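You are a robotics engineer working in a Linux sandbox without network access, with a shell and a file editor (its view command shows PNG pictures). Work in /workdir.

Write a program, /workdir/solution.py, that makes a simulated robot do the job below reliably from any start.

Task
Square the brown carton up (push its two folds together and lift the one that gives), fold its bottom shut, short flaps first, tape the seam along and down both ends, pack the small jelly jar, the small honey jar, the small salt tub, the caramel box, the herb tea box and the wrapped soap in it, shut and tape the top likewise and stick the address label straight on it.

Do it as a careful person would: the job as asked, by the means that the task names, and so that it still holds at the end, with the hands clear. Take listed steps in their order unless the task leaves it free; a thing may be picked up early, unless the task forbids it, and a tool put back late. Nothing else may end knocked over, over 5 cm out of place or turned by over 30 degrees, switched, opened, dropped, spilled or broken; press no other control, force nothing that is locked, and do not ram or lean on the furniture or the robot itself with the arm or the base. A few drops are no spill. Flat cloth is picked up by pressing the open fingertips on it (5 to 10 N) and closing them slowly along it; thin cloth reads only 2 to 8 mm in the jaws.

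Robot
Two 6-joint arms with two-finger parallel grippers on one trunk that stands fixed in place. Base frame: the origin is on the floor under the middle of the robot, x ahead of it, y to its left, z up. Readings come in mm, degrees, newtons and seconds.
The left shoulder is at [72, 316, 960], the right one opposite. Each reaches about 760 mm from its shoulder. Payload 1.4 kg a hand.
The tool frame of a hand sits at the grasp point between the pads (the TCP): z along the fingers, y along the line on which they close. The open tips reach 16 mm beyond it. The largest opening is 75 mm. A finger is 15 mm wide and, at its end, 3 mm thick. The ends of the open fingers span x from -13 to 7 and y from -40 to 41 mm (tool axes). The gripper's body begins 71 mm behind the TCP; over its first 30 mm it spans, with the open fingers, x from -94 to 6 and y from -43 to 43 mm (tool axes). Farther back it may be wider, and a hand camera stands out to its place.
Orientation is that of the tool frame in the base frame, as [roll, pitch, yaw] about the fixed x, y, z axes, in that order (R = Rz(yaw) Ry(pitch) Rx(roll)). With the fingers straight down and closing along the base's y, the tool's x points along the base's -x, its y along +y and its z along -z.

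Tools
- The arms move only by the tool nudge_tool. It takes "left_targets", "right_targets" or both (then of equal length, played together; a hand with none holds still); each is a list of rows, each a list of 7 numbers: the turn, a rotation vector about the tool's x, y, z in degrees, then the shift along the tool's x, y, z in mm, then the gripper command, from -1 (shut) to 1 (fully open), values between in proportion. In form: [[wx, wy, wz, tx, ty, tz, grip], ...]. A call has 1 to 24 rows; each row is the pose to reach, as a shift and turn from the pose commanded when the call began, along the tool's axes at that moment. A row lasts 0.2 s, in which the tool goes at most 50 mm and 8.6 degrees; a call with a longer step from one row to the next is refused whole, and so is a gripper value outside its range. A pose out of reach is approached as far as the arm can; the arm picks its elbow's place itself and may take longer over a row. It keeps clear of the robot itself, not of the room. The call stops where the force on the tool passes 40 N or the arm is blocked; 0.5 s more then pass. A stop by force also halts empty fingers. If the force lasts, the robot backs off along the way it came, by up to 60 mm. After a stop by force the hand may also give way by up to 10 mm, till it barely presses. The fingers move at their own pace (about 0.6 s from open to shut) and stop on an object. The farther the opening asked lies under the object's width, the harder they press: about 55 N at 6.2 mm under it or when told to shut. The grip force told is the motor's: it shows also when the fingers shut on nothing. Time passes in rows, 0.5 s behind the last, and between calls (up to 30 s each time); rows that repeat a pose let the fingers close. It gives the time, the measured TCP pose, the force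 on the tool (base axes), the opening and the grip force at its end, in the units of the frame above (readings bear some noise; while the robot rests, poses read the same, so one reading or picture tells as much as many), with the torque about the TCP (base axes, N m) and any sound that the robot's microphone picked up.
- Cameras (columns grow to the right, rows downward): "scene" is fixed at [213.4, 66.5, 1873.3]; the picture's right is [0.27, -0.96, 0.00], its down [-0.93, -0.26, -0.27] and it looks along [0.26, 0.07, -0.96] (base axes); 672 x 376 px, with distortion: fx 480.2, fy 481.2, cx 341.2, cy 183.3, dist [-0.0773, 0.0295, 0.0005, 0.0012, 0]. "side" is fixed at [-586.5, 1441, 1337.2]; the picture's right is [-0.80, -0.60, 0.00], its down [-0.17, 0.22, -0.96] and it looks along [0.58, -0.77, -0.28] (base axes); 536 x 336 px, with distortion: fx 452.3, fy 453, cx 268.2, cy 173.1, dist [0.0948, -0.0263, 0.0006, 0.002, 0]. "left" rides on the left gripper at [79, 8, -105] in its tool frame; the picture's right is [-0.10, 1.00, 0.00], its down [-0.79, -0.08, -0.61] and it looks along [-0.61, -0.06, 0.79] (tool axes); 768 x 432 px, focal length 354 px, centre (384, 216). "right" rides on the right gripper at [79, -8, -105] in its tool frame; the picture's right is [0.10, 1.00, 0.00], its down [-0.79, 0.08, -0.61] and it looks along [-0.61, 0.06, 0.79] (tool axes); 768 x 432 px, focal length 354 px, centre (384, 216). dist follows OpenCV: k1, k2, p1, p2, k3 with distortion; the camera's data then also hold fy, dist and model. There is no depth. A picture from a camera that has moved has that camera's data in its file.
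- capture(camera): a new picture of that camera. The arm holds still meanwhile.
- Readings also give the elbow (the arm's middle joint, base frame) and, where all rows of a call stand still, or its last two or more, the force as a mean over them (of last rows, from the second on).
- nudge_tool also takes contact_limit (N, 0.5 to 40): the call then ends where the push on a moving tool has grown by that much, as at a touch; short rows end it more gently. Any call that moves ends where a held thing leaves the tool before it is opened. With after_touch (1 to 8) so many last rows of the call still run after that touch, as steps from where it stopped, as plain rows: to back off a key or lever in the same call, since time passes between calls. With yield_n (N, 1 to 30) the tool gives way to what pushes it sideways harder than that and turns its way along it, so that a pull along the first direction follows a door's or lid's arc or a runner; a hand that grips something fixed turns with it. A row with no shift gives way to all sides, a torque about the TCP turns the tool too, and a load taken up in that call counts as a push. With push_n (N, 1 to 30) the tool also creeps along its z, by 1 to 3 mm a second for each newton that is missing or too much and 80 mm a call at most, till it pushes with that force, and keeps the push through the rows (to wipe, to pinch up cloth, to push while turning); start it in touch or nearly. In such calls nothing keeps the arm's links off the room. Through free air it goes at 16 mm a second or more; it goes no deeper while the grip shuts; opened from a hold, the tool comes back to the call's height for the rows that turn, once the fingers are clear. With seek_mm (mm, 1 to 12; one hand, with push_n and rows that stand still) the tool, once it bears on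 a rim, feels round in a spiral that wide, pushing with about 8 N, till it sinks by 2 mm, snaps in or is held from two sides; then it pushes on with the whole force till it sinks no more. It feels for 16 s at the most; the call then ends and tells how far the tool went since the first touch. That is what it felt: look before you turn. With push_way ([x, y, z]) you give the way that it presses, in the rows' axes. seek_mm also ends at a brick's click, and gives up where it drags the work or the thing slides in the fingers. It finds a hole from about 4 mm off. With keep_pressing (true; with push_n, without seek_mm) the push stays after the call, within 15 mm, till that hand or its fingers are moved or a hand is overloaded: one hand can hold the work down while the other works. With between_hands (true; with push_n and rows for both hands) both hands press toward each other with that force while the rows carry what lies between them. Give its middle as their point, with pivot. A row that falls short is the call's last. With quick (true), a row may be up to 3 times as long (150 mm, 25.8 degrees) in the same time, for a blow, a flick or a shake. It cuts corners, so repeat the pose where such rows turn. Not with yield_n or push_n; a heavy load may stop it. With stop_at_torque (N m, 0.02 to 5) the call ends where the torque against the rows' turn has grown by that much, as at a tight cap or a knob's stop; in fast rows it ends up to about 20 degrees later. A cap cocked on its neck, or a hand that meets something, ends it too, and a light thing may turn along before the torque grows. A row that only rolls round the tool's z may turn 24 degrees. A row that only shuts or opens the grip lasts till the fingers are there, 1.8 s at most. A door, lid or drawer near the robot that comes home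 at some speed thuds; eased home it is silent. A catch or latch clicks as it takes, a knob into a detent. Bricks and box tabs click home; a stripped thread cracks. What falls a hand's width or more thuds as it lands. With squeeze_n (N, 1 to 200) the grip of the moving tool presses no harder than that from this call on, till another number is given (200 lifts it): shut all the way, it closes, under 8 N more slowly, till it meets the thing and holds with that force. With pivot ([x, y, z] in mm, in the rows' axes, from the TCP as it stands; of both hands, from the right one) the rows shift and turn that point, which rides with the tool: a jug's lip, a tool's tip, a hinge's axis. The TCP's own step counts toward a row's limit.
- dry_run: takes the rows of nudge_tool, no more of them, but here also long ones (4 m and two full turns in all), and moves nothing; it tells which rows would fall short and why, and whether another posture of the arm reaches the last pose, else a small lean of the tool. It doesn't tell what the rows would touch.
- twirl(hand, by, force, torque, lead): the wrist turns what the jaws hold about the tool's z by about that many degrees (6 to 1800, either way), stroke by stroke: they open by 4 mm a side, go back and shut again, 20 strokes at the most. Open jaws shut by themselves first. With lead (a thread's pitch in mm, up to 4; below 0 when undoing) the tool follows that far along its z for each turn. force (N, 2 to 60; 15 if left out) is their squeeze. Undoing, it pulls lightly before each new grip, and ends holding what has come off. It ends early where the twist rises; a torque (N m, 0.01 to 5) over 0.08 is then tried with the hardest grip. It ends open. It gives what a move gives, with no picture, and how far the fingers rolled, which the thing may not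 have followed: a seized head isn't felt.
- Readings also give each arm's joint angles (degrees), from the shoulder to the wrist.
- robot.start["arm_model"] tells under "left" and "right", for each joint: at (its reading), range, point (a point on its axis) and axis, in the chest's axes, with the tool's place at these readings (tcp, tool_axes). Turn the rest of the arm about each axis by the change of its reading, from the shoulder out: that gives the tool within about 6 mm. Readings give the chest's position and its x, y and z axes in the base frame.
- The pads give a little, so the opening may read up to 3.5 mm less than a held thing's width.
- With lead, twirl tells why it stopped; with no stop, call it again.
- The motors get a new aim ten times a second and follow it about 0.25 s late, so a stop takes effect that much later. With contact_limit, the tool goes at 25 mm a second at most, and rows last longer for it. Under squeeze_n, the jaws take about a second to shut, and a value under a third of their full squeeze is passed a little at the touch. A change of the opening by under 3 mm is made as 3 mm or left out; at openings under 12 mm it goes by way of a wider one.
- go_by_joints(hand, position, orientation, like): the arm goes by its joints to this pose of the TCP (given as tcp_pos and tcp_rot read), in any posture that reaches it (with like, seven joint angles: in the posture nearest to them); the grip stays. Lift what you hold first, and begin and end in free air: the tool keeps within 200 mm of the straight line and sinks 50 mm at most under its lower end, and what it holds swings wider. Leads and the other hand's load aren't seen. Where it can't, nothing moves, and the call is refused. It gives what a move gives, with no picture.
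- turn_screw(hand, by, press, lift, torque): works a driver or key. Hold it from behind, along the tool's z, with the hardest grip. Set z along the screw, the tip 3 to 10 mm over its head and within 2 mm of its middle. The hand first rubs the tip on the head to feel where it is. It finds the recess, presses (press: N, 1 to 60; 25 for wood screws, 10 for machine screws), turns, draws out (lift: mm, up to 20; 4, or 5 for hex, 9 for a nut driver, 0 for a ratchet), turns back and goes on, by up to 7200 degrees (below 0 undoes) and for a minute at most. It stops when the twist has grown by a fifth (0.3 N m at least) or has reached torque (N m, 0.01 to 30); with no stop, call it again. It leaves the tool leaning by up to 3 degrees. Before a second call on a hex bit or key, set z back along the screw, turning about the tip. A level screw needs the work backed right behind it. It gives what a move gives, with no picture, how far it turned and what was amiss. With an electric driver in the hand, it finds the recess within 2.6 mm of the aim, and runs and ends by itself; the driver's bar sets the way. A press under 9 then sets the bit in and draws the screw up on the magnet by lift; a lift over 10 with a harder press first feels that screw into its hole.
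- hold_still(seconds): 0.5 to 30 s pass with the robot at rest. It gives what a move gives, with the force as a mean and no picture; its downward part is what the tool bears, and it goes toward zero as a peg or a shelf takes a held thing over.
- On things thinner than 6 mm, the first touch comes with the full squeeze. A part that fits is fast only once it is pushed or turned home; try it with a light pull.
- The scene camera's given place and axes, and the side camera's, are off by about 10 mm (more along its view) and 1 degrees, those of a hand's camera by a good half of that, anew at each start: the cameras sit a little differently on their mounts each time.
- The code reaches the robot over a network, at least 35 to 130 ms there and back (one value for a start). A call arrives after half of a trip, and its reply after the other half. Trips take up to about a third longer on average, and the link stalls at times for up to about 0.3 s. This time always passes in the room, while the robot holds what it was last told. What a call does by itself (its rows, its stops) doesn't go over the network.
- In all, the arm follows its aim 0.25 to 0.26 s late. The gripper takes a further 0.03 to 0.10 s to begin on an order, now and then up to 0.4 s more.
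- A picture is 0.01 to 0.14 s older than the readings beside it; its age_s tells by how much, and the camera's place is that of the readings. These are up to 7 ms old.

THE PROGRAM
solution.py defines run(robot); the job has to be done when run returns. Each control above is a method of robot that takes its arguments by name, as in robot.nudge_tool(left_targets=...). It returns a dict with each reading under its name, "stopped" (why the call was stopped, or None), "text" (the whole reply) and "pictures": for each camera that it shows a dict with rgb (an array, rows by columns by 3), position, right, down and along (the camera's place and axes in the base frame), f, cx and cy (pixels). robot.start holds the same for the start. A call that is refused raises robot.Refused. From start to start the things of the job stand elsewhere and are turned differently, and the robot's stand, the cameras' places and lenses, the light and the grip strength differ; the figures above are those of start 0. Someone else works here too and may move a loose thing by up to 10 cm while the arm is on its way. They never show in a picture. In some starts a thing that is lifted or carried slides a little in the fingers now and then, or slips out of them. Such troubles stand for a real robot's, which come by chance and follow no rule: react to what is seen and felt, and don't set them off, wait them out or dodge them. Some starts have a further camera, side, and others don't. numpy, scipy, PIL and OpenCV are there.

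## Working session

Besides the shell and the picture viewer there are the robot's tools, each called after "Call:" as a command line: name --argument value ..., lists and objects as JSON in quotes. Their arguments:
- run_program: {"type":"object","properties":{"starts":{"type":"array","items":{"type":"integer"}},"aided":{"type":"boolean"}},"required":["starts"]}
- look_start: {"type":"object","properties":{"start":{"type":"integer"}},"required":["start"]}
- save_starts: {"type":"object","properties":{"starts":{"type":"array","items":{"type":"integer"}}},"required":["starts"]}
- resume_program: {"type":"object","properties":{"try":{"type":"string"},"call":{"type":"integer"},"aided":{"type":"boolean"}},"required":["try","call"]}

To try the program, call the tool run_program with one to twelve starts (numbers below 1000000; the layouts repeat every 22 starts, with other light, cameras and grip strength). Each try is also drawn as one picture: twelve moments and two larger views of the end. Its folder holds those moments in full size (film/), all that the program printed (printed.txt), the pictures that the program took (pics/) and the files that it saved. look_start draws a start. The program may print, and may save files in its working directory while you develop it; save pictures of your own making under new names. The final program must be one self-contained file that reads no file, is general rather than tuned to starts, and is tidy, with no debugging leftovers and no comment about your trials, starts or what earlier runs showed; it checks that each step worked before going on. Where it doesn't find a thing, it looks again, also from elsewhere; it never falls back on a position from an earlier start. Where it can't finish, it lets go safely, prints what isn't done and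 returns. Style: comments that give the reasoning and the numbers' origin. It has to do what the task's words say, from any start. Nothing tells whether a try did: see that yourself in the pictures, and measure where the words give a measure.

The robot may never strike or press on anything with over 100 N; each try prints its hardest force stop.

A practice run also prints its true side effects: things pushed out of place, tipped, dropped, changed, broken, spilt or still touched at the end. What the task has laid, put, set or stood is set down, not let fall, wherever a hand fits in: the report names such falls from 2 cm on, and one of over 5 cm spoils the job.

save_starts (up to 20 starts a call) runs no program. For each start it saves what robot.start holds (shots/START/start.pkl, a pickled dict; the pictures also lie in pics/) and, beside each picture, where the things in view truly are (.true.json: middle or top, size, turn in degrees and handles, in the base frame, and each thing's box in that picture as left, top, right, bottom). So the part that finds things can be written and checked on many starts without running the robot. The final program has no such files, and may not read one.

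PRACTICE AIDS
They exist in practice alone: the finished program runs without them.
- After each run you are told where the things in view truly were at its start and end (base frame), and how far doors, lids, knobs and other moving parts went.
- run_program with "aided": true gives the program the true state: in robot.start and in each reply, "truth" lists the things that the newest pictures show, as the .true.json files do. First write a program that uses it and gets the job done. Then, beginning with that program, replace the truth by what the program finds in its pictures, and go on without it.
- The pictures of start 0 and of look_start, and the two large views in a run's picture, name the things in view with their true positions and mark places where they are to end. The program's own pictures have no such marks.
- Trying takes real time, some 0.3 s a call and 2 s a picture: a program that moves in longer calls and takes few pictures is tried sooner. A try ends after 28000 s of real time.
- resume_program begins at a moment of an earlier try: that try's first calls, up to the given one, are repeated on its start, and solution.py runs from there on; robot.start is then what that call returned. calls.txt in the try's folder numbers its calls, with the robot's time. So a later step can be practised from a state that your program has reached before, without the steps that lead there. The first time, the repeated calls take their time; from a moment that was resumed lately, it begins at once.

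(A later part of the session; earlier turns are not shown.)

```bash
cd /workdir; wc -l src/*.py; cat src/h_fold.py
```

```text
   212 src/a_geom.py
   332 src/b_arm.py
   308 src/c_see.py
   315 src/d_things.py
   156 src/e_survey.py
   128 src/f_carry.py
   304 src/g_open.py
   279 src/h_fold.py
   337 src/i_tape.py
    75 src/j_turn.py
   121 src/k_pack.py
   101 src/l_label.py
    57 src/z_run.py
  2725 total
# =====================================================================================
# Folding the four flaps that are on top. The empty carton slides at under 1 N, so one hand
# always takes up what the other pushes. Flaps spring back to about 0.6 of how far they went,
# which is why each is held until the next one lies over it.
# =====================================================================================
TORQUE = {'a': 0.27, 'n': 0.4}  # N m that bend a short and a long flap


def crease(carton, key):
    """The middle of a flap's crease, the way out of the carton there, and the way along the crease."""
    middle, half, axes = carton.panels(carton.x)[0][FLAPS.index(key)]
    run, up, out = axes.T
    return middle + up * half[1] - out * CARD / 2, out, run


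def on_flap(carton, key, angle, radius, over=4, along=0):
    hinge, out, run = crease(carton, key)
    return hinge + radius * (Z * cosd(angle) - out * sind(angle)) + over * (out * cosd(angle) + Z * sind(angle)) + along * run


def slope(out, R):
    """How far the hand's outline leans over a flap that it pushes inward, from the vertical."""
    roots = grid((-80, 2), (-26, 26), [-66]) @ R.T
    return np.degrees(np.arctan2(-roots @ out, roots[:, 2]).max())


def plough(carton, key, R, angle, along=0):
    """The fingertip's place and push with which the hand's outline holds a flap's edge at this angle."""
    out = crease(carton, key)[1]
    lean = max(slope(out, R), angle)
    radius = FLAP * cosd(lean - angle) if lean > angle else FLAP - 17
    return (on_flap(carton, key, angle, FLAP, along=along) - 17 * (Z * cosd(lean) - out * sind(lean)),
            -(out * cosd(lean) + Z * sind(lean)) * TORQUE[key[0]] * 1000 / radius)


def astride(carton, lean, twist=0):
    """Tool axes that close across the left long flap, which is bent in by `twist`, with the tips leant ahead."""
    _, out, run = crease(carton, 'n+')
    return frame((out * sind(twist) - Z * cosd(twist)) * cosd(lean) + run * sind(lean), out * cosd(twist) + Z * sind(twist))


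def inner_tip(gap):
    return TIP - Y * (max(gap, 4) / 2 + 1.5)


def lift(bot, *arms, height=90):
    plans = {}
    for arm in arms:
        p, R = arm.aim
        plans[arm] = arm.plan([(p + Z * height, arm.reaching(R, p + Z * height), None, 0 * X)], step=30)
    bot.play(plans)


def pusher(arm, carton, key, along, tilt, az, camera):
    """Tool axes, given against the seam's heading, for a push from over this flap's edge to where it lies flat."""
    return arm.reaching(leaning(tilt, carton.x[2] + az, carton.x[2] + camera), on_flap(carton, key, 0, 95, 22, along),
                        on_flap(carton, key, 90, 57, 0, along), point=TIP)


def press_down(bot, arm, height, point=TIP, most=15):
    """Bears on harder until the point, which is aimed lower, is down at this height.

    Tells whether it presses there, give or take the 7 mm by which the arm's place is in doubt.
    """
    for _ in range(4):
        if arm.at(point)[2] > height:
            bot.creep(arm, [(None,) * 4], point, most=most)
    return arm.at(point)[2] <= height + 7 and arm.felt(point)[2] < -2


def fold_far(bot):
    """The right hand ploughs the far flap in while the left one holds the near flap.

    The flap's corner rubs on a long flap until it has wedged the walls square. In the empty
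    carton it is overbent, so that it rests low enough to keep them so.
    """
    L, R, carton = bot.left, bot.right, bot.carton
    deepest = 118 if carton.state == 'on flaps' else 104
    for _ in range(3):
        hover(bot, carton, lambda: {R: (on_flap(carton, 'a+', 0, 120, 35), pusher(R, carton, 'a+', 0, 40, 55, -96))}, -1, TIP)
        A = R.aim[1]
        bot.move(R, plough(carton, 'a+', A, -12)[0] + Z * 3, A, point=TIP, step=25)
        bot.creep(R, [(p, None, None, f * min(0.8, 0.3 + angle / 30)) for angle in np.linspace(0, deepest, 10)
                      for p, f in [plough(carton, 'a+', A, angle)]],
                  answer=lambda push: L.plan([(None, None, None, -0.7 * push * LEVEL)], rows=1))
        down = press_down(bot, R, carton.top[2] - 6)
        bot.play({R: R.plan([(plough(carton, 'a+', A, 70)[0] + Z * 5, None, None, 0 * X), (hook(carton, A)[0] + Z * 30,)],
                            TIP, rows=2), L: L.plan([(None, None, None, 0 * X)], rows=3)})
        if down:
            return carton.expect(far=0.6 * deepest - 8)
    raise Failed('the far flap did not fold')


def hook(carton, R):
    """The right fingertip's place and push as a backstop over the far crease."""
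    hinge, out, _ = crease(carton, 'a+')
    lean = slope(out, R)
    return hinge + 3 * out + 2 * Z - 20 * (Z * cosd(lean) - out * sind(lean)), -3 * (out + Z * np.tan(np.radians(lean)))


def sweep_end(carton):
    """The left hand's pose 15 mm beyond the farthest that it reaches in folding."""
    (hinge, out, run), R = crease(carton, 'a-'), astride(carton, 15)
    return hinge - out * 57 + run * 14 + Z * 46 - R @ inner_tip(75), R


def fold_near(bot):
    """The left hand stands astride the left long flap and sweeps the near flap down with its inner finger.

    The push is level and the hand nearly upright at first: a hand that leans into its push ducks and jams.
    It ends leaning and near the crease, so that its palm stays behind the end of the long flap.
    Then the right hand presses the far flap down again. Tells whether both lie flat.
    """
    L, R, carton = bot.left, bot.right, bot.carton
    glance(bot, None, L, R)
    hinge, out, run = crease(carton, 'a-')
    hinge, tip = hinge + 14 * run, inner_tip(75)
    stop, hold = hook(carton, R.aim[1])
    bot.play({L: L.plan([(hinge + out * 20 + Z * 100, astride(carton, 15), 1)], tip, by_joints=True),
              R: R.plan([(stop + Z * 30,)], TIP)})
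    bot.play({L: L.plan([(hinge + out * 14 + Z * 56,)], tip, rows=3), R: R.plan([(stop, None, None, 0.2 * hold)], TIP, rows=3)})
    # Inward and up from the crease (mm), lean, push inward and down (N):
    steps = ((0, 56, 15, 2, 0), (14, 55, 15, 3.3, 0), (30, 51, 15, 3.5, .8), (42, 46, 15, 3.3, 1.5), (47, 36, 21, 3, 2.5),
             (46, 25, 28, 2.5, 3.5), (43, 15, 35, 1.5, 5.5), (39, 8, 41, .5, 7.5), (35, 3, 46, 0, 8.5))
    bot.creep(L, [(hinge - out * d + Z * h, astride(carton, lean), None, -out * level - Z * down)
                  for d, h, lean, level, down in steps], tip,
              answer=lambda push: R.plan([(None, None, None, hold * np.clip(-push @ out / 3.3, 0.2, 1.5))], TIP, rows=1))
    down = press_down(bot, L, hinge[2] + 9, tip)  # the leaning finger's heel is 7 mm under its middle
    if not down:  # the palm may lie on the long flap
        bot.creep(L, [(hinge - out * d + Z * 3, None, None, out - Z * 9) for d in (28, 24)], tip)
        down = press_down(bot, L, hinge[2] + 9, tip, 18)
    st(bot)
    bot.play({R: R.plan([(stop + Z * 30, None, None, 0 * X), (on_flap(carton, 'a+', 45, 60, 6),)], TIP, rows=2)})
    bot.creep(R, [(on_flap(carton, 'a+', angle, 60), None, None, -4 * Z * (angle > 70)) for angle in (62, 76, 88, 97)])
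    down &= press_down(bot, R, hinge[2] + 3)
    st(bot)
    return down


HELD = 48  # the left long flap's angle in the hand; from there on it keeps the short flaps under the right one


def twist_left(bot):
    """The left hand shuts on the left long flap and twists it in, until it keeps the short ones down by itself."""
    L, R, carton = bot.left, bot.right, bot.carton
    run = crease(carton, 'a-')[2]
    spot, push, rows = L.aim[0] + L.aim[1] @ inner_tip(75) - run * 14, Z * L.pushing[2], []
    for gap, across, twist in ((62, 30, 3), (50, 44, 6), (40, 55, 8), (40, 55, 8), (33, 58, 16), (27, 61, 24), (20, 65, 32),
                               (13, 68, 41), (7, 70, 49), (0, 70, 57)):
        rows += L.plan([(spot + run * across, astride(carton, 46, twist), opening(gap), push)], inner_tip(gap), rows=1)
    bot.play({L: rows})
    lift(bot, R)
    bot.move(L, spot + run * 70, astride(carton, 46, HELD), point=inner_tip(0))
    carton.expect(left=HELD, far=86, near=90)
    st(bot)
    if not 1 < L.gap < 12:
        raise Failed('the long flap is not in the fingers')


def long_pusher(bot, arm):
    """This hand's long flap, where along it the hand pushes, and with which tool axes."""
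    key, along, *axes = ('n+', -50, 50, 11, -158) if arm is bot.left else ('n-', 40, 24, 13, -132)
    return key, along, pusher(arm, bot.carton, key, along, *axes)


def bend_long(bot, arm, start):
    """Ploughs this hand's long flap flat from the angle at which it stands, and keeps it pressed."""
    carton, (key, along, A) = bot.carton, long_pusher(bot, arm)
    bot.go(arm, plough(carton, key, A, start, along)[0] + Z * 35 + crease(carton, key)[1] * 8, A, -1, point=TIP)
    bot.creep(arm, [(p, None, None, f * np.clip((angle - start + 8) / 30, 0, 0.8)) for angle in np.linspace(start - 10, 92, 7)
                    for p, f in [plough(carton, key, A, angle, along)]])
    bot.move(arm, force=-10 * Z, rows=2)
    st(bot)


def fold_long(bot):
    """Folds the right long flap against the left hand's hold, then the left one."""
    L, R, carton = bot.left, bot.right, bot.carton
    key, along, A = long_pusher(bot, R)
    bot.go(R, plough(carton, key, A, 0, along)[0] + Z * 35 + crease(carton, key)[1] * 12, A, -1, point=TIP)
    glance(bot, None, R)
    (hinge, out, run), held_at, placed = crease(carton, key), L.pose(), carton.x.copy()
    bot.move(R, hinge + run * along + out * 18 + Z * 60, point=TIP, step=25)

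    def ways():
        # Inward and up from the crease (mm), push inward and down (N):
        for d, h, level, down in ((-8, 60, 2, 1), (3, 59, 4.5, 2.5), (16, 56, 5.5, 3.5), (29, 51, 6, 4), (41, 42, 5.5, 5),
                                  (50, 30, 4.5, 6.5), (55, 17, 3, 7.5), (57, 6, 1.5, 9), (57, 2, 0, 12)):
            p, B = L.pose()  # the carton goes with the hand that holds it
            turn = rotvec(B @ held_at[1].T)[2]
            carton.x[:3] = (p + rot(Z, turn) @ (placed[:3] - held_at[0])) * LEVEL + Z * (placed[2] + turn)
            hinge, out, run = crease(carton, key)
            yield hinge + run * along - out * d + Z * h, None, None, -out * level - Z * down

    # The left hand answers as if it reached to where the push is: that takes up its torque too.
    bot.creep(R, ways(), most=16, answer=lambda push: L.plan([(None, None, None, -0.85 * push * LEVEL - 2 * Z)],
                                                             (R.at(TIP) - L.aim[0]) @ L.aim[1], rows=1))
    st(bot)
    carton.expect(right=92, left=30)
    bot.move(L, L.at(inner_tip(0)), astride(carton, 46, 33), force=0 * X, point=inner_tip(0), rows=3)
    bot.move(L, grip=opening(25))
    bot.move(L, L.aim[0] - L.aim[1][:, 2] * 70)
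    bend_long(bot, L, 28)
    lift(bot, L, R)


def astray(carton, place):
    return norm((carton.x[:3] - place) * V(1, 1, 5))


def shove(bot, place, within=22):
    """Pushes the folded carton to its place with a fingertip, each time on the spot of wall that lies farthest out."""
    carton = bot.carton
    spots = V(*[(along, side * HALF, carton.placed(carton.x)[0][2] - TABLE - 12) for along in (-80, 80) for side in (-1, 1)])
    spots = np.r_[spots, spots[:2] * Z + V(-X, X) * (LONG / 2 + CARD)]

    def best_push(p, inward, depth):
        Rs = V(*[leaning(tilt, heading(inward) + az, camera) for tilt in (-15, 5, 30, 45, 60) for az in range(-60, 61, 30)
                 for camera in range(0, 360, 30)])
        there = bot.obstacles(carton) + Carton(np.r_[carton.x[:2] + inward[:2] * depth, carton.x[2:]], carton.state).blocks()
        merits = V(*[np.minimum(bot.rate(arm, (p - inward * 20 - Rs @ TIP)[:, None], Rs[:, None], 0, bot.obstacles()),
                                bot.rate(arm, (p + inward * depth - Rs @ TIP)[:, None], Rs[:, None], 0, there, 10) + 10)
                     for arm in bot.arms])
        i, j = np.unravel_index(merits.argmax(), merits.shape)
        return depth + 5 * min(0, merits[i, j] - 22), bot.arms[i], Rs[j], p, inward, depth

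    for _ in range(10):
        if astray(carton, place) < within:
            return
        ps, inwards = local(carton.x, spots), V(Y, -Y, Y, -Y, X, -X) @ rot(Z, carton.x[2]).T
        depths = ((local(place, spots) - ps) * inwards).sum(1)
        depths *= min(1, 50 / depths.max())
        merit, arm, R, p, inward, depth = max((best_push(*push) for push in zip(ps, inwards, depths) if push[2] > 0),
                                              key=lambda push: push[0])
        if merit < -30:
            break
        bot.go(arm, p - inward * 20, R, -1, point=TIP)
        bot.creep(arm, [(p + inward * d, None, None, 0 * X) for d in (*np.arange(0, depth, 12), depth, depth)], most=7)
        bot.move(arm, p + inward * (depth - 20), force=0 * X, point=TIP, rows=3)
        carton.x[:2] += inward[:2] * depth / 2
        watch(bot, arm)
        follow(bot, carton, None, *bot.arms)
    if astray(carton, place) > within + 18:
        raise Failed('the carton could not be pushed into place')


def fold_short(bot):
    """Begins with the near flap in the left hand."""
    L, R = bot.arms
    fold_far(bot)
    bot.move(L, grip=0)
    lift(bot, L, height=50)
    for _ in range(3):
        if fold_near(bot):
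            return
        lift(bot, L, R, height=100)
        bot.carton.expect(near=45)
    raise Failed('the short flaps did not fold')


def check_fold(bot):
    """Let go, folded long flaps rest at about 50 degrees. One that stands steeper is bent again."""
    for _ in range(3):
        x, state = bot.carton.x[:4], bot.carton.state
        recognise(bot, *(Carton(np.r_[x, 88, 88, angles], state) for angles in ((51, 51), (51, 10), (20, 51))), sure=1)
        angles = dict(zip(bot.arms, bot.carton.x[6:]))
        if min(angles.values()) > 35:
            return
        for arm in sorted(angles, key=angles.get, reverse=True):
            bend_long(bot, arm, angles[arm])
        lift(bot, *bot.arms)
    raise Failed('the long flaps did not fold')


def fold(bot):
    fold_short(bot)
    twist_left(bot)
    fold_long(bot)
    check_fold(bot)
```

```bash
cd /workdir; cat src/b_arm.py
```

```text
# =====================================================================================
# Driving the arms. The joints are springs around their command, so a push is made by
# commanding the deflection that it needs, and is felt as the deflection that is left.
# =====================================================================================
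STIFFNESS = V(80, 80, 80, 10, 10, 10)  # N m per radian
STICTION = V(.25, .6, .55, .42, .42, .42)  # degrees that a joint stops short of its command
PLAY = V(.1, .07, .03, .05, .06, .06)  # degrees that a link trails its motor

# An arm's error against its readings: joint offsets, flex (degrees per N m), the shift and
# the tilt of its foot, the shift and the turn of its camera. Usual values and their spread:
OFFSET, FLEX, FOOT, TILT, CAM_SHIFT, CAM_TURN = (slice(0, 6), slice(6, 12), slice(12, 15), slice(15, 17),
                                                 slice(17, 20), slice(20, 23))
USUAL_ERROR = np.r_[0, -.5, .5, 0, 0, 0, [.08] * 3, [.65] * 3, 0, 0, 1, 0, -.8, [0] * 6]
ERROR_SPREAD = np.r_[.8, 1, 1, 2.3, 2, 2, [.04] * 3, [.3] * 3, 3, 3, 2, .3, .3, [5] * 3, [.5] * 3]


def opening(mm):
    """The gripper command for this gap."""
    return mm / 37.5 - 1


class Arm:
    def __init__(self, bot, name):
        self.bot, self.name, self.side = bot, name, -1 if name == 'left' else 1
        self.usual, self.spread = USUAL_ERROR.copy(), ERROR_SPREAD.copy()
        self.error = self.usual.copy()
        # The readings are true to some mm with the hand upright over the middle of its work.
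        self.home_q = inverse(self.side, V(450, -200 * self.side, 780), tool())[0]
        self.home_torque = own_weight(self.side, self.home_q)
        self.load = None  # the weight in hand (N) and its middle in tool axes
        self.held = None  # balls that cover the thing in hand
        self.grip, self.push, self.lag = 1.0, None, np.zeros(6)
        self.recalibrate()
        self.resync()

    @property
    def gap(self):
        return self.bot.reading[self.name + '_finger_gap']

    @property
    def pushing(self):
        return 0 * X if self.push is None else self.push[0]

    def joints(self):
        """The motors' angles, from the pose reading, which has the finer steps."""
        r = self.bot.reading
        R = Rotation.from_euler('xyz', r[self.name + '_tcp_rot'], degrees=True).as_matrix()
        return inverse(self.side, V(*r[self.name + '_tcp_pos']), R)[0]

    def foot(self, error):
        """The tilt and the shift that take the ideal arm to the real one."""
        T = rv(np.r_[error[TILT], 0])
        bent = self.home_q + error[OFFSET] + error[FLEX] * self.home_torque
        return T, forward(self.side, self.home_q)[0] + error[FOOT] - T @ forward(self.side, bent)[0]

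    def recalibrate(self):
        self.tilt, self.shift = self.foot(self.error)
        self.bias = self.error[OFFSET] + self.error[FLEX] * self.home_torque

    def resync(self):
        """After a stop, the controller's command is where the arm stands, give or take the friction."""
        q = self.joints()
        self.push, self.trim, self.lag, self.adrift = None, 0 * X, np.zeros(6), True
        self.command, self.goal, self.aim = q + self.deflection(q, None), q, self.pose()

    def burden(self, q, push):
        """Joint torques from the load in hand and from the push (force, point) being made."""
        torque = np.zeros(6)
        if self.load:
            torque -= lever(self.side, q, self.load[1]) @ Z * self.load[0]
        if push is not None:
            torque -= lever(self.side, q, push[1]) @ push[0]
        return torque

    def deflection(self, q, push):
        return -np.degrees(self.burden(q, push) / STIFFNESS)

    def torque(self, q, push=None):
        return own_weight(self.side, q) + self.burden(q, push)

    def real(self, q, push=None):
        """The true pose at these motor angles."""
        p, R, _ = forward(self.side, q + self.error[OFFSET] + self.error[FLEX] * self.torque(q, push))
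        return self.tilt @ p + self.shift, self.tilt @ R

    def pose(self):
        return self.real(self.joints() - PLAY * self.lag / STICTION, self.push)

    def at(self, point):
        p, R = self.pose()
        return p + R @ point

    def reach(self, p, R):
        """Motor angles for true poses, without the change of flex, and their margin to the limits."""
        q, margin = inverse(self.side, (p - self.shift) @ self.tilt, self.tilt.T @ R)
        q = q - self.bias
        return q, np.minimum(margin, np.minimum(q - Q_LO, Q_HI - q).min(-1))

    def motors(self, p, R, push=None):
        q, margin = self.reach(p, R)
        return q - self.error[FLEX] * (self.torque(q, push) - self.home_torque), margin

    def reaching(self, R, *places, point=0 * X):
        """These tool axes, leant outward as little as gives the joints 6 degrees to spare at all the places."""
        axis = np.cross(places[0] - base(self.side), Z)
        return max((rot(axis, lean) @ R for lean in range(0, 50, 3)),
                   key=lambda A: min(6, *(self.reach(p - A @ point, A)[1] for p in places)))

    def balls(self, q=None, gap=None):
        q = self.goal if q is None else q
        middles, radii = arm_balls(self.side, q + self.bias, (self.grip + 1) * 37.5 if gap is None else gap, self.held)
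        return middles @ self.tilt.T + self.shift, radii

    def detours(self, q):
        """q itself, and postures near it with the hand drawn up, back or out."""
        p, R, _ = forward(self.side, q)
        out = unit((p - base(self.side)) * LEVEL)
        aside = np.cross(out, Z) * self.side
        found = [q]
        for d in (Z * 50, Z * 100, Z * 170, -R[:, 2] * 50, -R[:, 2] * 100, Z * 90 - out * 70, Z * 150 - out * 120,
                  Z * 110 + aside * 110):
            x = q
            for _ in range(4):  # damped least squares, in which a degree counts as 1.2 mm
                axes, origins, p1, R1 = joint_axes(self.side, x)
                M = np.c_[np.radians(np.cross(axes, p1 - origins)), axes * 1.2]
                x = x + np.linalg.solve(M @ M.T + 0.5 * np.eye(6), M @ np.r_[p + d - p1, rotvec(R @ R1.T) * 1.2])
                x = np.clip(x, np.maximum(Q_LO + 6, V(-180, -180, 40, -180, -180, -180)), Q_HI - 6)
            found.append(x)
        return np.array(found)

    def felt(self, point=TIP):
        """The force that the hand exerts at this point of the tool."""
        q = self.joints()
        torque = np.radians(self.command - q - self.deflection(q, None)) * STIFFNESS
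        trust = 1 / (np.radians(STICTION) * STIFFNESS)
        return np.linalg.lstsq(lever(self.side, q, point) * trust[:, None], torque * trust, rcond=None)[0]

    def steer(self, way, point=TIP, most=15, rows=1, rolling=False, slack=0):
        """Rows to a waypoint as a stiff arm would go: the push is put right by what it has lacked so far.

        When rolling, that is done only across the waypoint's own push. Friction leaves errors of some mm,
        which are not worth a hard push where the arm is stiff: hence the slack, in mm per N.
        """
        to, R, grip, force = way
        force = self.pushing - self.trim if force is None else force
        across = np.eye(3) - rolling * np.outer(force, force) / (force @ force + 1e-6)
        M = lever(self.side, self.joints(), point)
        give = 1000 * M.T @ (M / STIFFNESS[:, None]) + slack * np.eye(3)
        error = across @ (self.aim[0] + self.aim[1] @ point - self.at(point))
        push = force + across @ (self.trim + np.linalg.solve(give, error))
        push = push * min(1, most / (norm(push) + 1e-6))
        return [(*row[:4], push - force) for row in self.plan([(to, R, grip, push)], point, rows=rows)]

    def plan(self, ways, point=0 * X, step=44, turn=7.8, rows=None, by_joints=False):
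        """Rows along waypoints (where `point` of the tool goes, tool axes, grip, push there).

        What a waypoint leaves out, or gives as None, stays as it was.
        """
        (p0, R0), grip, push, out = self.aim, self.grip, self.push, []
        for way in ways:
            to, R, new_grip, force = (*way, None, None, None)[:4]
            R = R0 if R is None else R
            start = p0 + R0 @ point
            to = start if to is None else to
            p, spin = to - R @ point, rotvec(R0.T @ R)
            grip = grip if new_grip is None else new_grip
            before = 0 * X if push is None else push[0]
            push = push if force is None else (force, point if point.any() else TIP)
            (qa, _), (qb, margin) = self.motors(p0, R0), self.motors(p, R)
            if margin < -8:
                raise Failed(f'the {self.name} hand cannot reach {to.round()}')
            count = rows or max(1, int(np.ceil(max(norm(to - start) / step, norm(p - p0) / step, norm(spin) / turn,
                                                   abs(qb - qa).max() / turn * by_joints))))
            for t in np.arange(1, count + 1) / count:
                now = None if push is None else (before + (push[0] - before) * t, push[1])
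                Rt = R0 @ rv(spin * t)
                q = qa + (qb - qa) * t if by_joints else self.motors(start + (to - start) * t - Rt @ point, Rt, now)[0]
                out.append((q, grip, now, (p, R), 0 * X))
            p0, R0 = p, R
        return out


class Bot:
    def __init__(self, robot):
        self.robot, self.reading = robot, robot.start
        self.left, self.right = self.arms = Arm(self, 'left'), Arm(self, 'right')
        self.scene_error, self.greys = np.zeros(6), {}
        self.heard = ''
        # The plate that carries both shoulders; the controller refuses to come near it.
        self.room = [block((42, 0, 872), (130, 430, 30))]
        self.things, self.gun_home = [], None

    def other(self, arm):
        return self.right if arm is self.left else self.left

    def call(self, name, **arguments):
        reply = getattr(self.robot, name)(**arguments)
        if 'left_tcp_pos' in reply:
            self.reading = reply
        self.heard += ' '.join(line for line in reply['text'].split('\n') if 'heard' in line)
        return reply

    def look(self, arm=None):
        """A new picture from this hand, or from the scene camera."""
        name = arm.name if arm else 'scene'
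        return View(self.call('capture', camera=name)['pictures'][name], self, arm)

    def play(self, plans, **options):
        """Plays the arms' rows together. Tells whether they ran to their end."""
        count = max(map(len, plans.values()))
        commands = {}
        for arm, plan in plans.items():
            commands[arm] = []
            for q, grip, push, aim, trim in plan + plan[-1:] * (count - len(plan)):
                arm.lag = np.clip(arm.lag + q - arm.goal, -STICTION, STICTION)
                command = np.clip(q + arm.deflection(q, push) + arm.lag * (1 + PLAY / STICTION), Q_LO + 1.5, Q_HI - 1.5)
                command[2] = max(command[2], FORE_BEND + 16)
                commands[arm].append((command, grip))
                arm.goal, arm.grip, arm.push, arm.aim, arm.trim = q, grip, push, aim, trim
        rows, last = {arm: [] for arm in plans}, {arm: arm.command for arm in plans}
        for i in range(count):
            parts = 1  # a row may go 50 mm and 8.6 degrees
            for arm in plans:
                p, R, _ = forward(arm.side, np.array([last[arm], commands[arm][i][0]]))
                parts = max(parts, int(np.ceil(max(norm(p[1] - p[0]) / 46, norm(rotvec(R[0].T @ R[1])) / 8))))
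            for arm in plans:
                q, grip = commands[arm][i]
                rows[arm] += [(last[arm] + (q - last[arm]) * j / parts, grip) for j in range(1, parts + 1)]
                last[arm] = q
        return all(self.send({arm: part[i:i + 24] for arm, part in rows.items()}, options)
                   for i in range(0, len(rows[arm]), 24))

    def send(self, rows, options):
        """One call of rows (joint command, grip). Where it ends early, the arms take up from where they are."""
        targets, paths = {}, {}
        for arm, part in rows.items():
            paths[arm] = np.array([arm.command] + [q for q, _ in part])
            p, R, _ = forward(arm.side, paths[arm])
            targets[arm.name + '_targets'] = np.c_[rotvec(R[0].T @ R[1:]), (p[1:] - p[0]) @ R[0], [g for _, g in part]].tolist()
            arm.command = paths[arm][-1]
        reply = self.call('nudge_tool', **targets, **options)
        short = {arm: re.search(r'row (\d+).*?short by ([\d.]+) mm', str(text)) for arm in rows
                 for key, text in reply.items() if key.startswith(arm.name) and 'out of reach' in key}
        if not reply['stopped'] and not short:
            return True
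        last = [int(match[1]) for match in short.values() if match and not reply['stopped']]
        for arm, path in paths.items():
            arm.resync()
            if last:  # the row that fell short was the last one, and its command stays
                before, after = path[min(last) - 1:min(last) + 1]
                step = norm(forward(arm.side, after)[0] - forward(arm.side, before)[0])
                arm.command = after + (before - after) * min(1, float(short[arm][2]) / (step + 0.1) if short.get(arm) else 0)
        return False

    def anchor(self, arm):
        """Rows are relative, and a stop leaves their origin in doubt. A move by joints is absolute and settles it."""
        p, R, _ = forward(arm.side, arm.command)
        try:
            self.call('go_by_joints', hand=arm.name, position=p.tolist(), like=list(self.reading[arm.name + '_joint angles']),
                      orientation=Rotation.from_matrix(R).as_euler('xyz', degrees=True).tolist())
            arm.adrift = False
        except self.robot.Refused:
            pass

    def move(self, arm, to=None, R=None, grip=None, force=None, **how):
        return self.play({arm: arm.plan([(to, R, grip, force)], **how)})

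    def move_both(self, left, right, **how):
        """Both hands go to their waypoints in step."""
        ways = dict(zip(self.arms, (left, right)))
        how.setdefault('rows', max(len(arm.plan([way], **how)) for arm, way in ways.items()))
        return self.play({arm: arm.plan([way], **how) for arm, way in ways.items()})

    def creep(self, arm, ways, point=TIP, answer=None, **how):
        """Steers through waypoints, one call each. answer(push) gives the other arm's rows."""
        for way in ways:
            rows = arm.steer(way, point, **how)
            self.play({arm: rows, self.other(arm): answer(rows[-1][2][0])} if answer else {arm: rows})

    def obstacles(self, *spared):
        return self.room + [b for t in self.things if t not in spared and t.x is not None for b in t.blocks()]

    def clearance(self, arm, q, gap, blocks, touching=False, other=None):
        """How near the arm comes to anything at q[..., 6]. The finger ends may be meant to touch."""
        middles, radii = arm.balls(q, gap)
        d = middles[..., 2] - TABLE
        for box in blocks:
            d = np.minimum(d, block_distance(middles, box))
        if touching:
            d[..., FINGER_ENDS] = 99
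        for middle, radius in zip(*(other or self.other(arm).balls())):
            d = np.minimum(d, norm(middles - middle) - radius - 10)
        return (d - radii).min(-1)

    def rate(self, arm, tcps, Rs, gap, blocks, room=20, touching=True, other=None, weight=1):
        """Merit of hand poses [choice, step]: their clearance up to `room` mm and their margin up to 15 degrees."""
        q, margin = arm.reach(tcps, np.broadcast_to(Rs, tcps.shape + (3,)))
        merit = np.minimum(margin.min(-1), 15) - 100 * (margin.min(-1) < 2)
        within = merit > -50
        merit[within] += weight * np.minimum(self.clearance(arm, q[within], gap, blocks, touching, other).min(-1), room)
        return merit

    def route(self, arm, to, R, grip=None, point=0 * X, spared=()):
        """Rows to a pose, by way of the two detours that keep best clear of everything (30 mm if they can)."""
        grip = arm.grip if grip is None else grip
        gap, blocks = (max(grip, arm.grip) + 1) * 37.5, self.obstacles(*spared)
        goal, margin = arm.reach(to - R @ point, R)
        if margin < -5:
            raise Failed(f'the {arm.name} hand cannot reach {to.round()}')

        def cost(qa, qb, count):
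            q = qa[..., None, :] + (qb - qa)[..., None, :] * np.linspace(0, 1, count)[:, None]
            p, Rs, _ = forward(arm.side, q)
            turn = np.arccos(np.clip(((Rs[..., 1:, :, :] * Rs[..., :-1, :, :]).sum((-1, -2)) - 1) / 2, -1, 1))
            rows = np.maximum(norm(np.diff(p, axis=-2)) / 44, np.degrees(turn) / 7.8).sum(-1)
            near = np.maximum(0, 30 - self.clearance(arm, q, gap, blocks))
            return rows * (1 + (near ** 2 / 60 + 3 * np.maximum(0, near - 24)).mean(-1)) + 0.3 * (rows > 0.01)

        outs, ins = arm.detours(arm.reach(*arm.aim)[0]), arm.detours(goal)
        total = cost(outs[0], outs, 5)[:, None] + cost(outs[:, None], ins[None], 12) + cost(ins, goal, 5)
        i, j = np.unravel_index(total.argmin(), total.shape)
        ways = [arm.real(q) for q in [outs[i]] * bool(i) + [ins[j]] * bool(j)] + [(to - R @ point, R)]
        return arm.plan([(*way, grip, 0 * X) for way in ways], by_joints=True)

    def go(self, arm, to, R, grip=None, **how):
        """Goes to a pose in free air."""
        for _ in range(3):
            if self.play({arm: self.route(arm, to, R, grip, **how)}):
                if arm.adrift:
                    self.anchor(arm)
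                return
        raise Failed(f'the {arm.name} arm was stopped on its way')
```

```bash
cd /workdir; awk '/^def fold_near/,/^def long_pusher|^def fold_long|^def bend_long/' runs/094_start11/solution.py | head -90; ls runs | tail -15; cat dev/l1.sh; cat dev/m.py
```

```text
def fold_near(bot):
    """The left hand stands astride the left long flap and sweeps the near flap down with its inner finger.

    The push is level and the hand nearly upright at first: a hand that leans into its push ducks and jams.
    It ends leaning and near the crease, so that its palm stays behind the end of the long flap.
    """
    L, R, carton = bot.left, bot.right, bot.carton
    hinge, out, run = crease(carton, 'a-')
    hinge, tip = hinge + 14 * run, inner_tip(75)
    bot.move(L, grip=0)
    lift(bot, L, height=50)
    bot.move(L, hinge + out * 20 + Z * 100, astride(carton, 15), 1, point=tip, by_joints=True)
    stop, hold = hook(carton, R.aim[1])
    bot.play({L: L.plan([(hinge + out * 14 + Z * 56,)], tip, rows=3), R: R.plan([(stop, None, None, 0.2 * hold)], TIP, rows=3)})
    # Inward and up from the crease (mm), lean, push inward and down (N):
    steps = ((0, 56, 15, 2, 0), (14, 55, 15, 3.3, 0), (30, 51, 15, 3.5, .8), (42, 46, 15, 3.3, 1.5), (47, 36, 21, 3, 2.5),
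             (48, 25, 28, 2.5, 3.5), (47, 15, 35, 1.5, 5), (44, 8, 41, .5, 6.5), (41, 3, 46, 0, 7))
    bot.creep(L, [(hinge - out * d + Z * h, astride(carton, lean), None, -out * level - Z * down)
                  for d, h, lean, level, down in steps], tip,
              answer=lambda push: R.plan([(None, None, None, hold * np.clip(-push @ out / 3.3, 0.2, 1.5))], TIP, rows=1))
    down = press_down(bot, L, hinge[2] + 9, tip)  # the leaning finger's heel is 7 mm under its middle
    st(bot)
    bot.play({R: R.plan([(stop + Z * 30, None, None, 0 * X), (on_flap(carton, 'a+', 45, 60, 6),)], TIP, rows=2)})
    bot.creep(R, [(on_flap(carton, 'a+', angle, 60), None, None, -4 * Z * (angle > 70)) for angle in (62, 76, 88, 97)])
    down &= press_down(bot, R, hinge[2] + 3)
    carton.expect(near=90, far=90)
    st(bot)
    if not down:
        raise Failed('the short flaps did not fold')


def twist_left(bot):
    """The left hand shuts on the left long flap and twists it in, until it keeps the short ones down by itself."""
    L, R, carton = bot.left, bot.right, bot.carton
    hinge, out, run = crease(carton, 'a-')
    spot, push, rows = hinge - out * 41 + Z * 3, Z * L.pushing[2], []
    for gap, across, twist in ((62, 30, 3), (50, 44, 6), (40, 55, 8), (40, 55, 8), (33, 58, 16), (27, 61, 24), (20, 65, 32),
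                               (13, 68, 41), (7, 70, 49), (0, 70, 57)):
        rows += L.plan([(spot + run * across, astride(carton, 46, twist), opening(gap), push)], inner_tip(gap), rows=1)
    bot.play({L: rows})
    st(bot)
    carton.expect(left=57)
    lift(bot, R)
    bot.move(L, spot + run * 70, astride(carton, 46, 33), point=inner_tip(0))
    carton.expect(left=33, far=86)
    if not 1 < L.gap < 12:
        raise Failed('the long flap is not in the fingers')


def fold_long(bot):
094_start8
094_start9
095_start3
096_start1
096_start13
096_start14
096_start15
096_start16
096_start17
096_start18
096_start19
096_start20
096_start21
096_start5
096_start9
#!/bin/bash
# l1.sh run start from-pattern [to-pattern]
sed -n "/${3:-.}/,/${4:-^ZZZ}/p" /workdir/runs/${1}_start${2}/log.txt | sed -E 's/\[ +/[/g; s/ +/ /g; s/\. / /g; s/\.\]/]/g; s/ sc [0-9.]+//; s/ err None//; s/ cpu [0-9.]+//; s/ c \[[^;]*;//; s/ tilt None//; s/<[a-z_]+//; s/ [a-z]+=0\b//g; s/ [a-z]+=-0\b//g; s/^(#[0-9]+) t[0-9]+/\1/' | cut -c1-170
def s_long(bot):
    fold_long(bot); check_fold(bot)
def s_home(bot):
    return_gun(bot); rest(bot)
def s_open(bot):
    square_up(bot)
DEV['rolllog']=1
DSTEPS=[('survey',s_survey),('open',square_up),('stand',stand_on_flaps),
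 ('fold',fold_short),('twist',twist_left),('long',s_long),('seal',lambda b:seal(b,b.places['bottom'])),('turn',turn_over),('pack',pack),
 ('slide',lambda b:slide(b,b.places['folding top']-4*Z)),('fold2',fold_short),('twist2',twist_left),('long2',s_long),('seal2',lambda b:seal(b,b.places['top'])),('label',stick_label),('home',s_home)]
def run(robot): stages(robot,DSTEPS)
```

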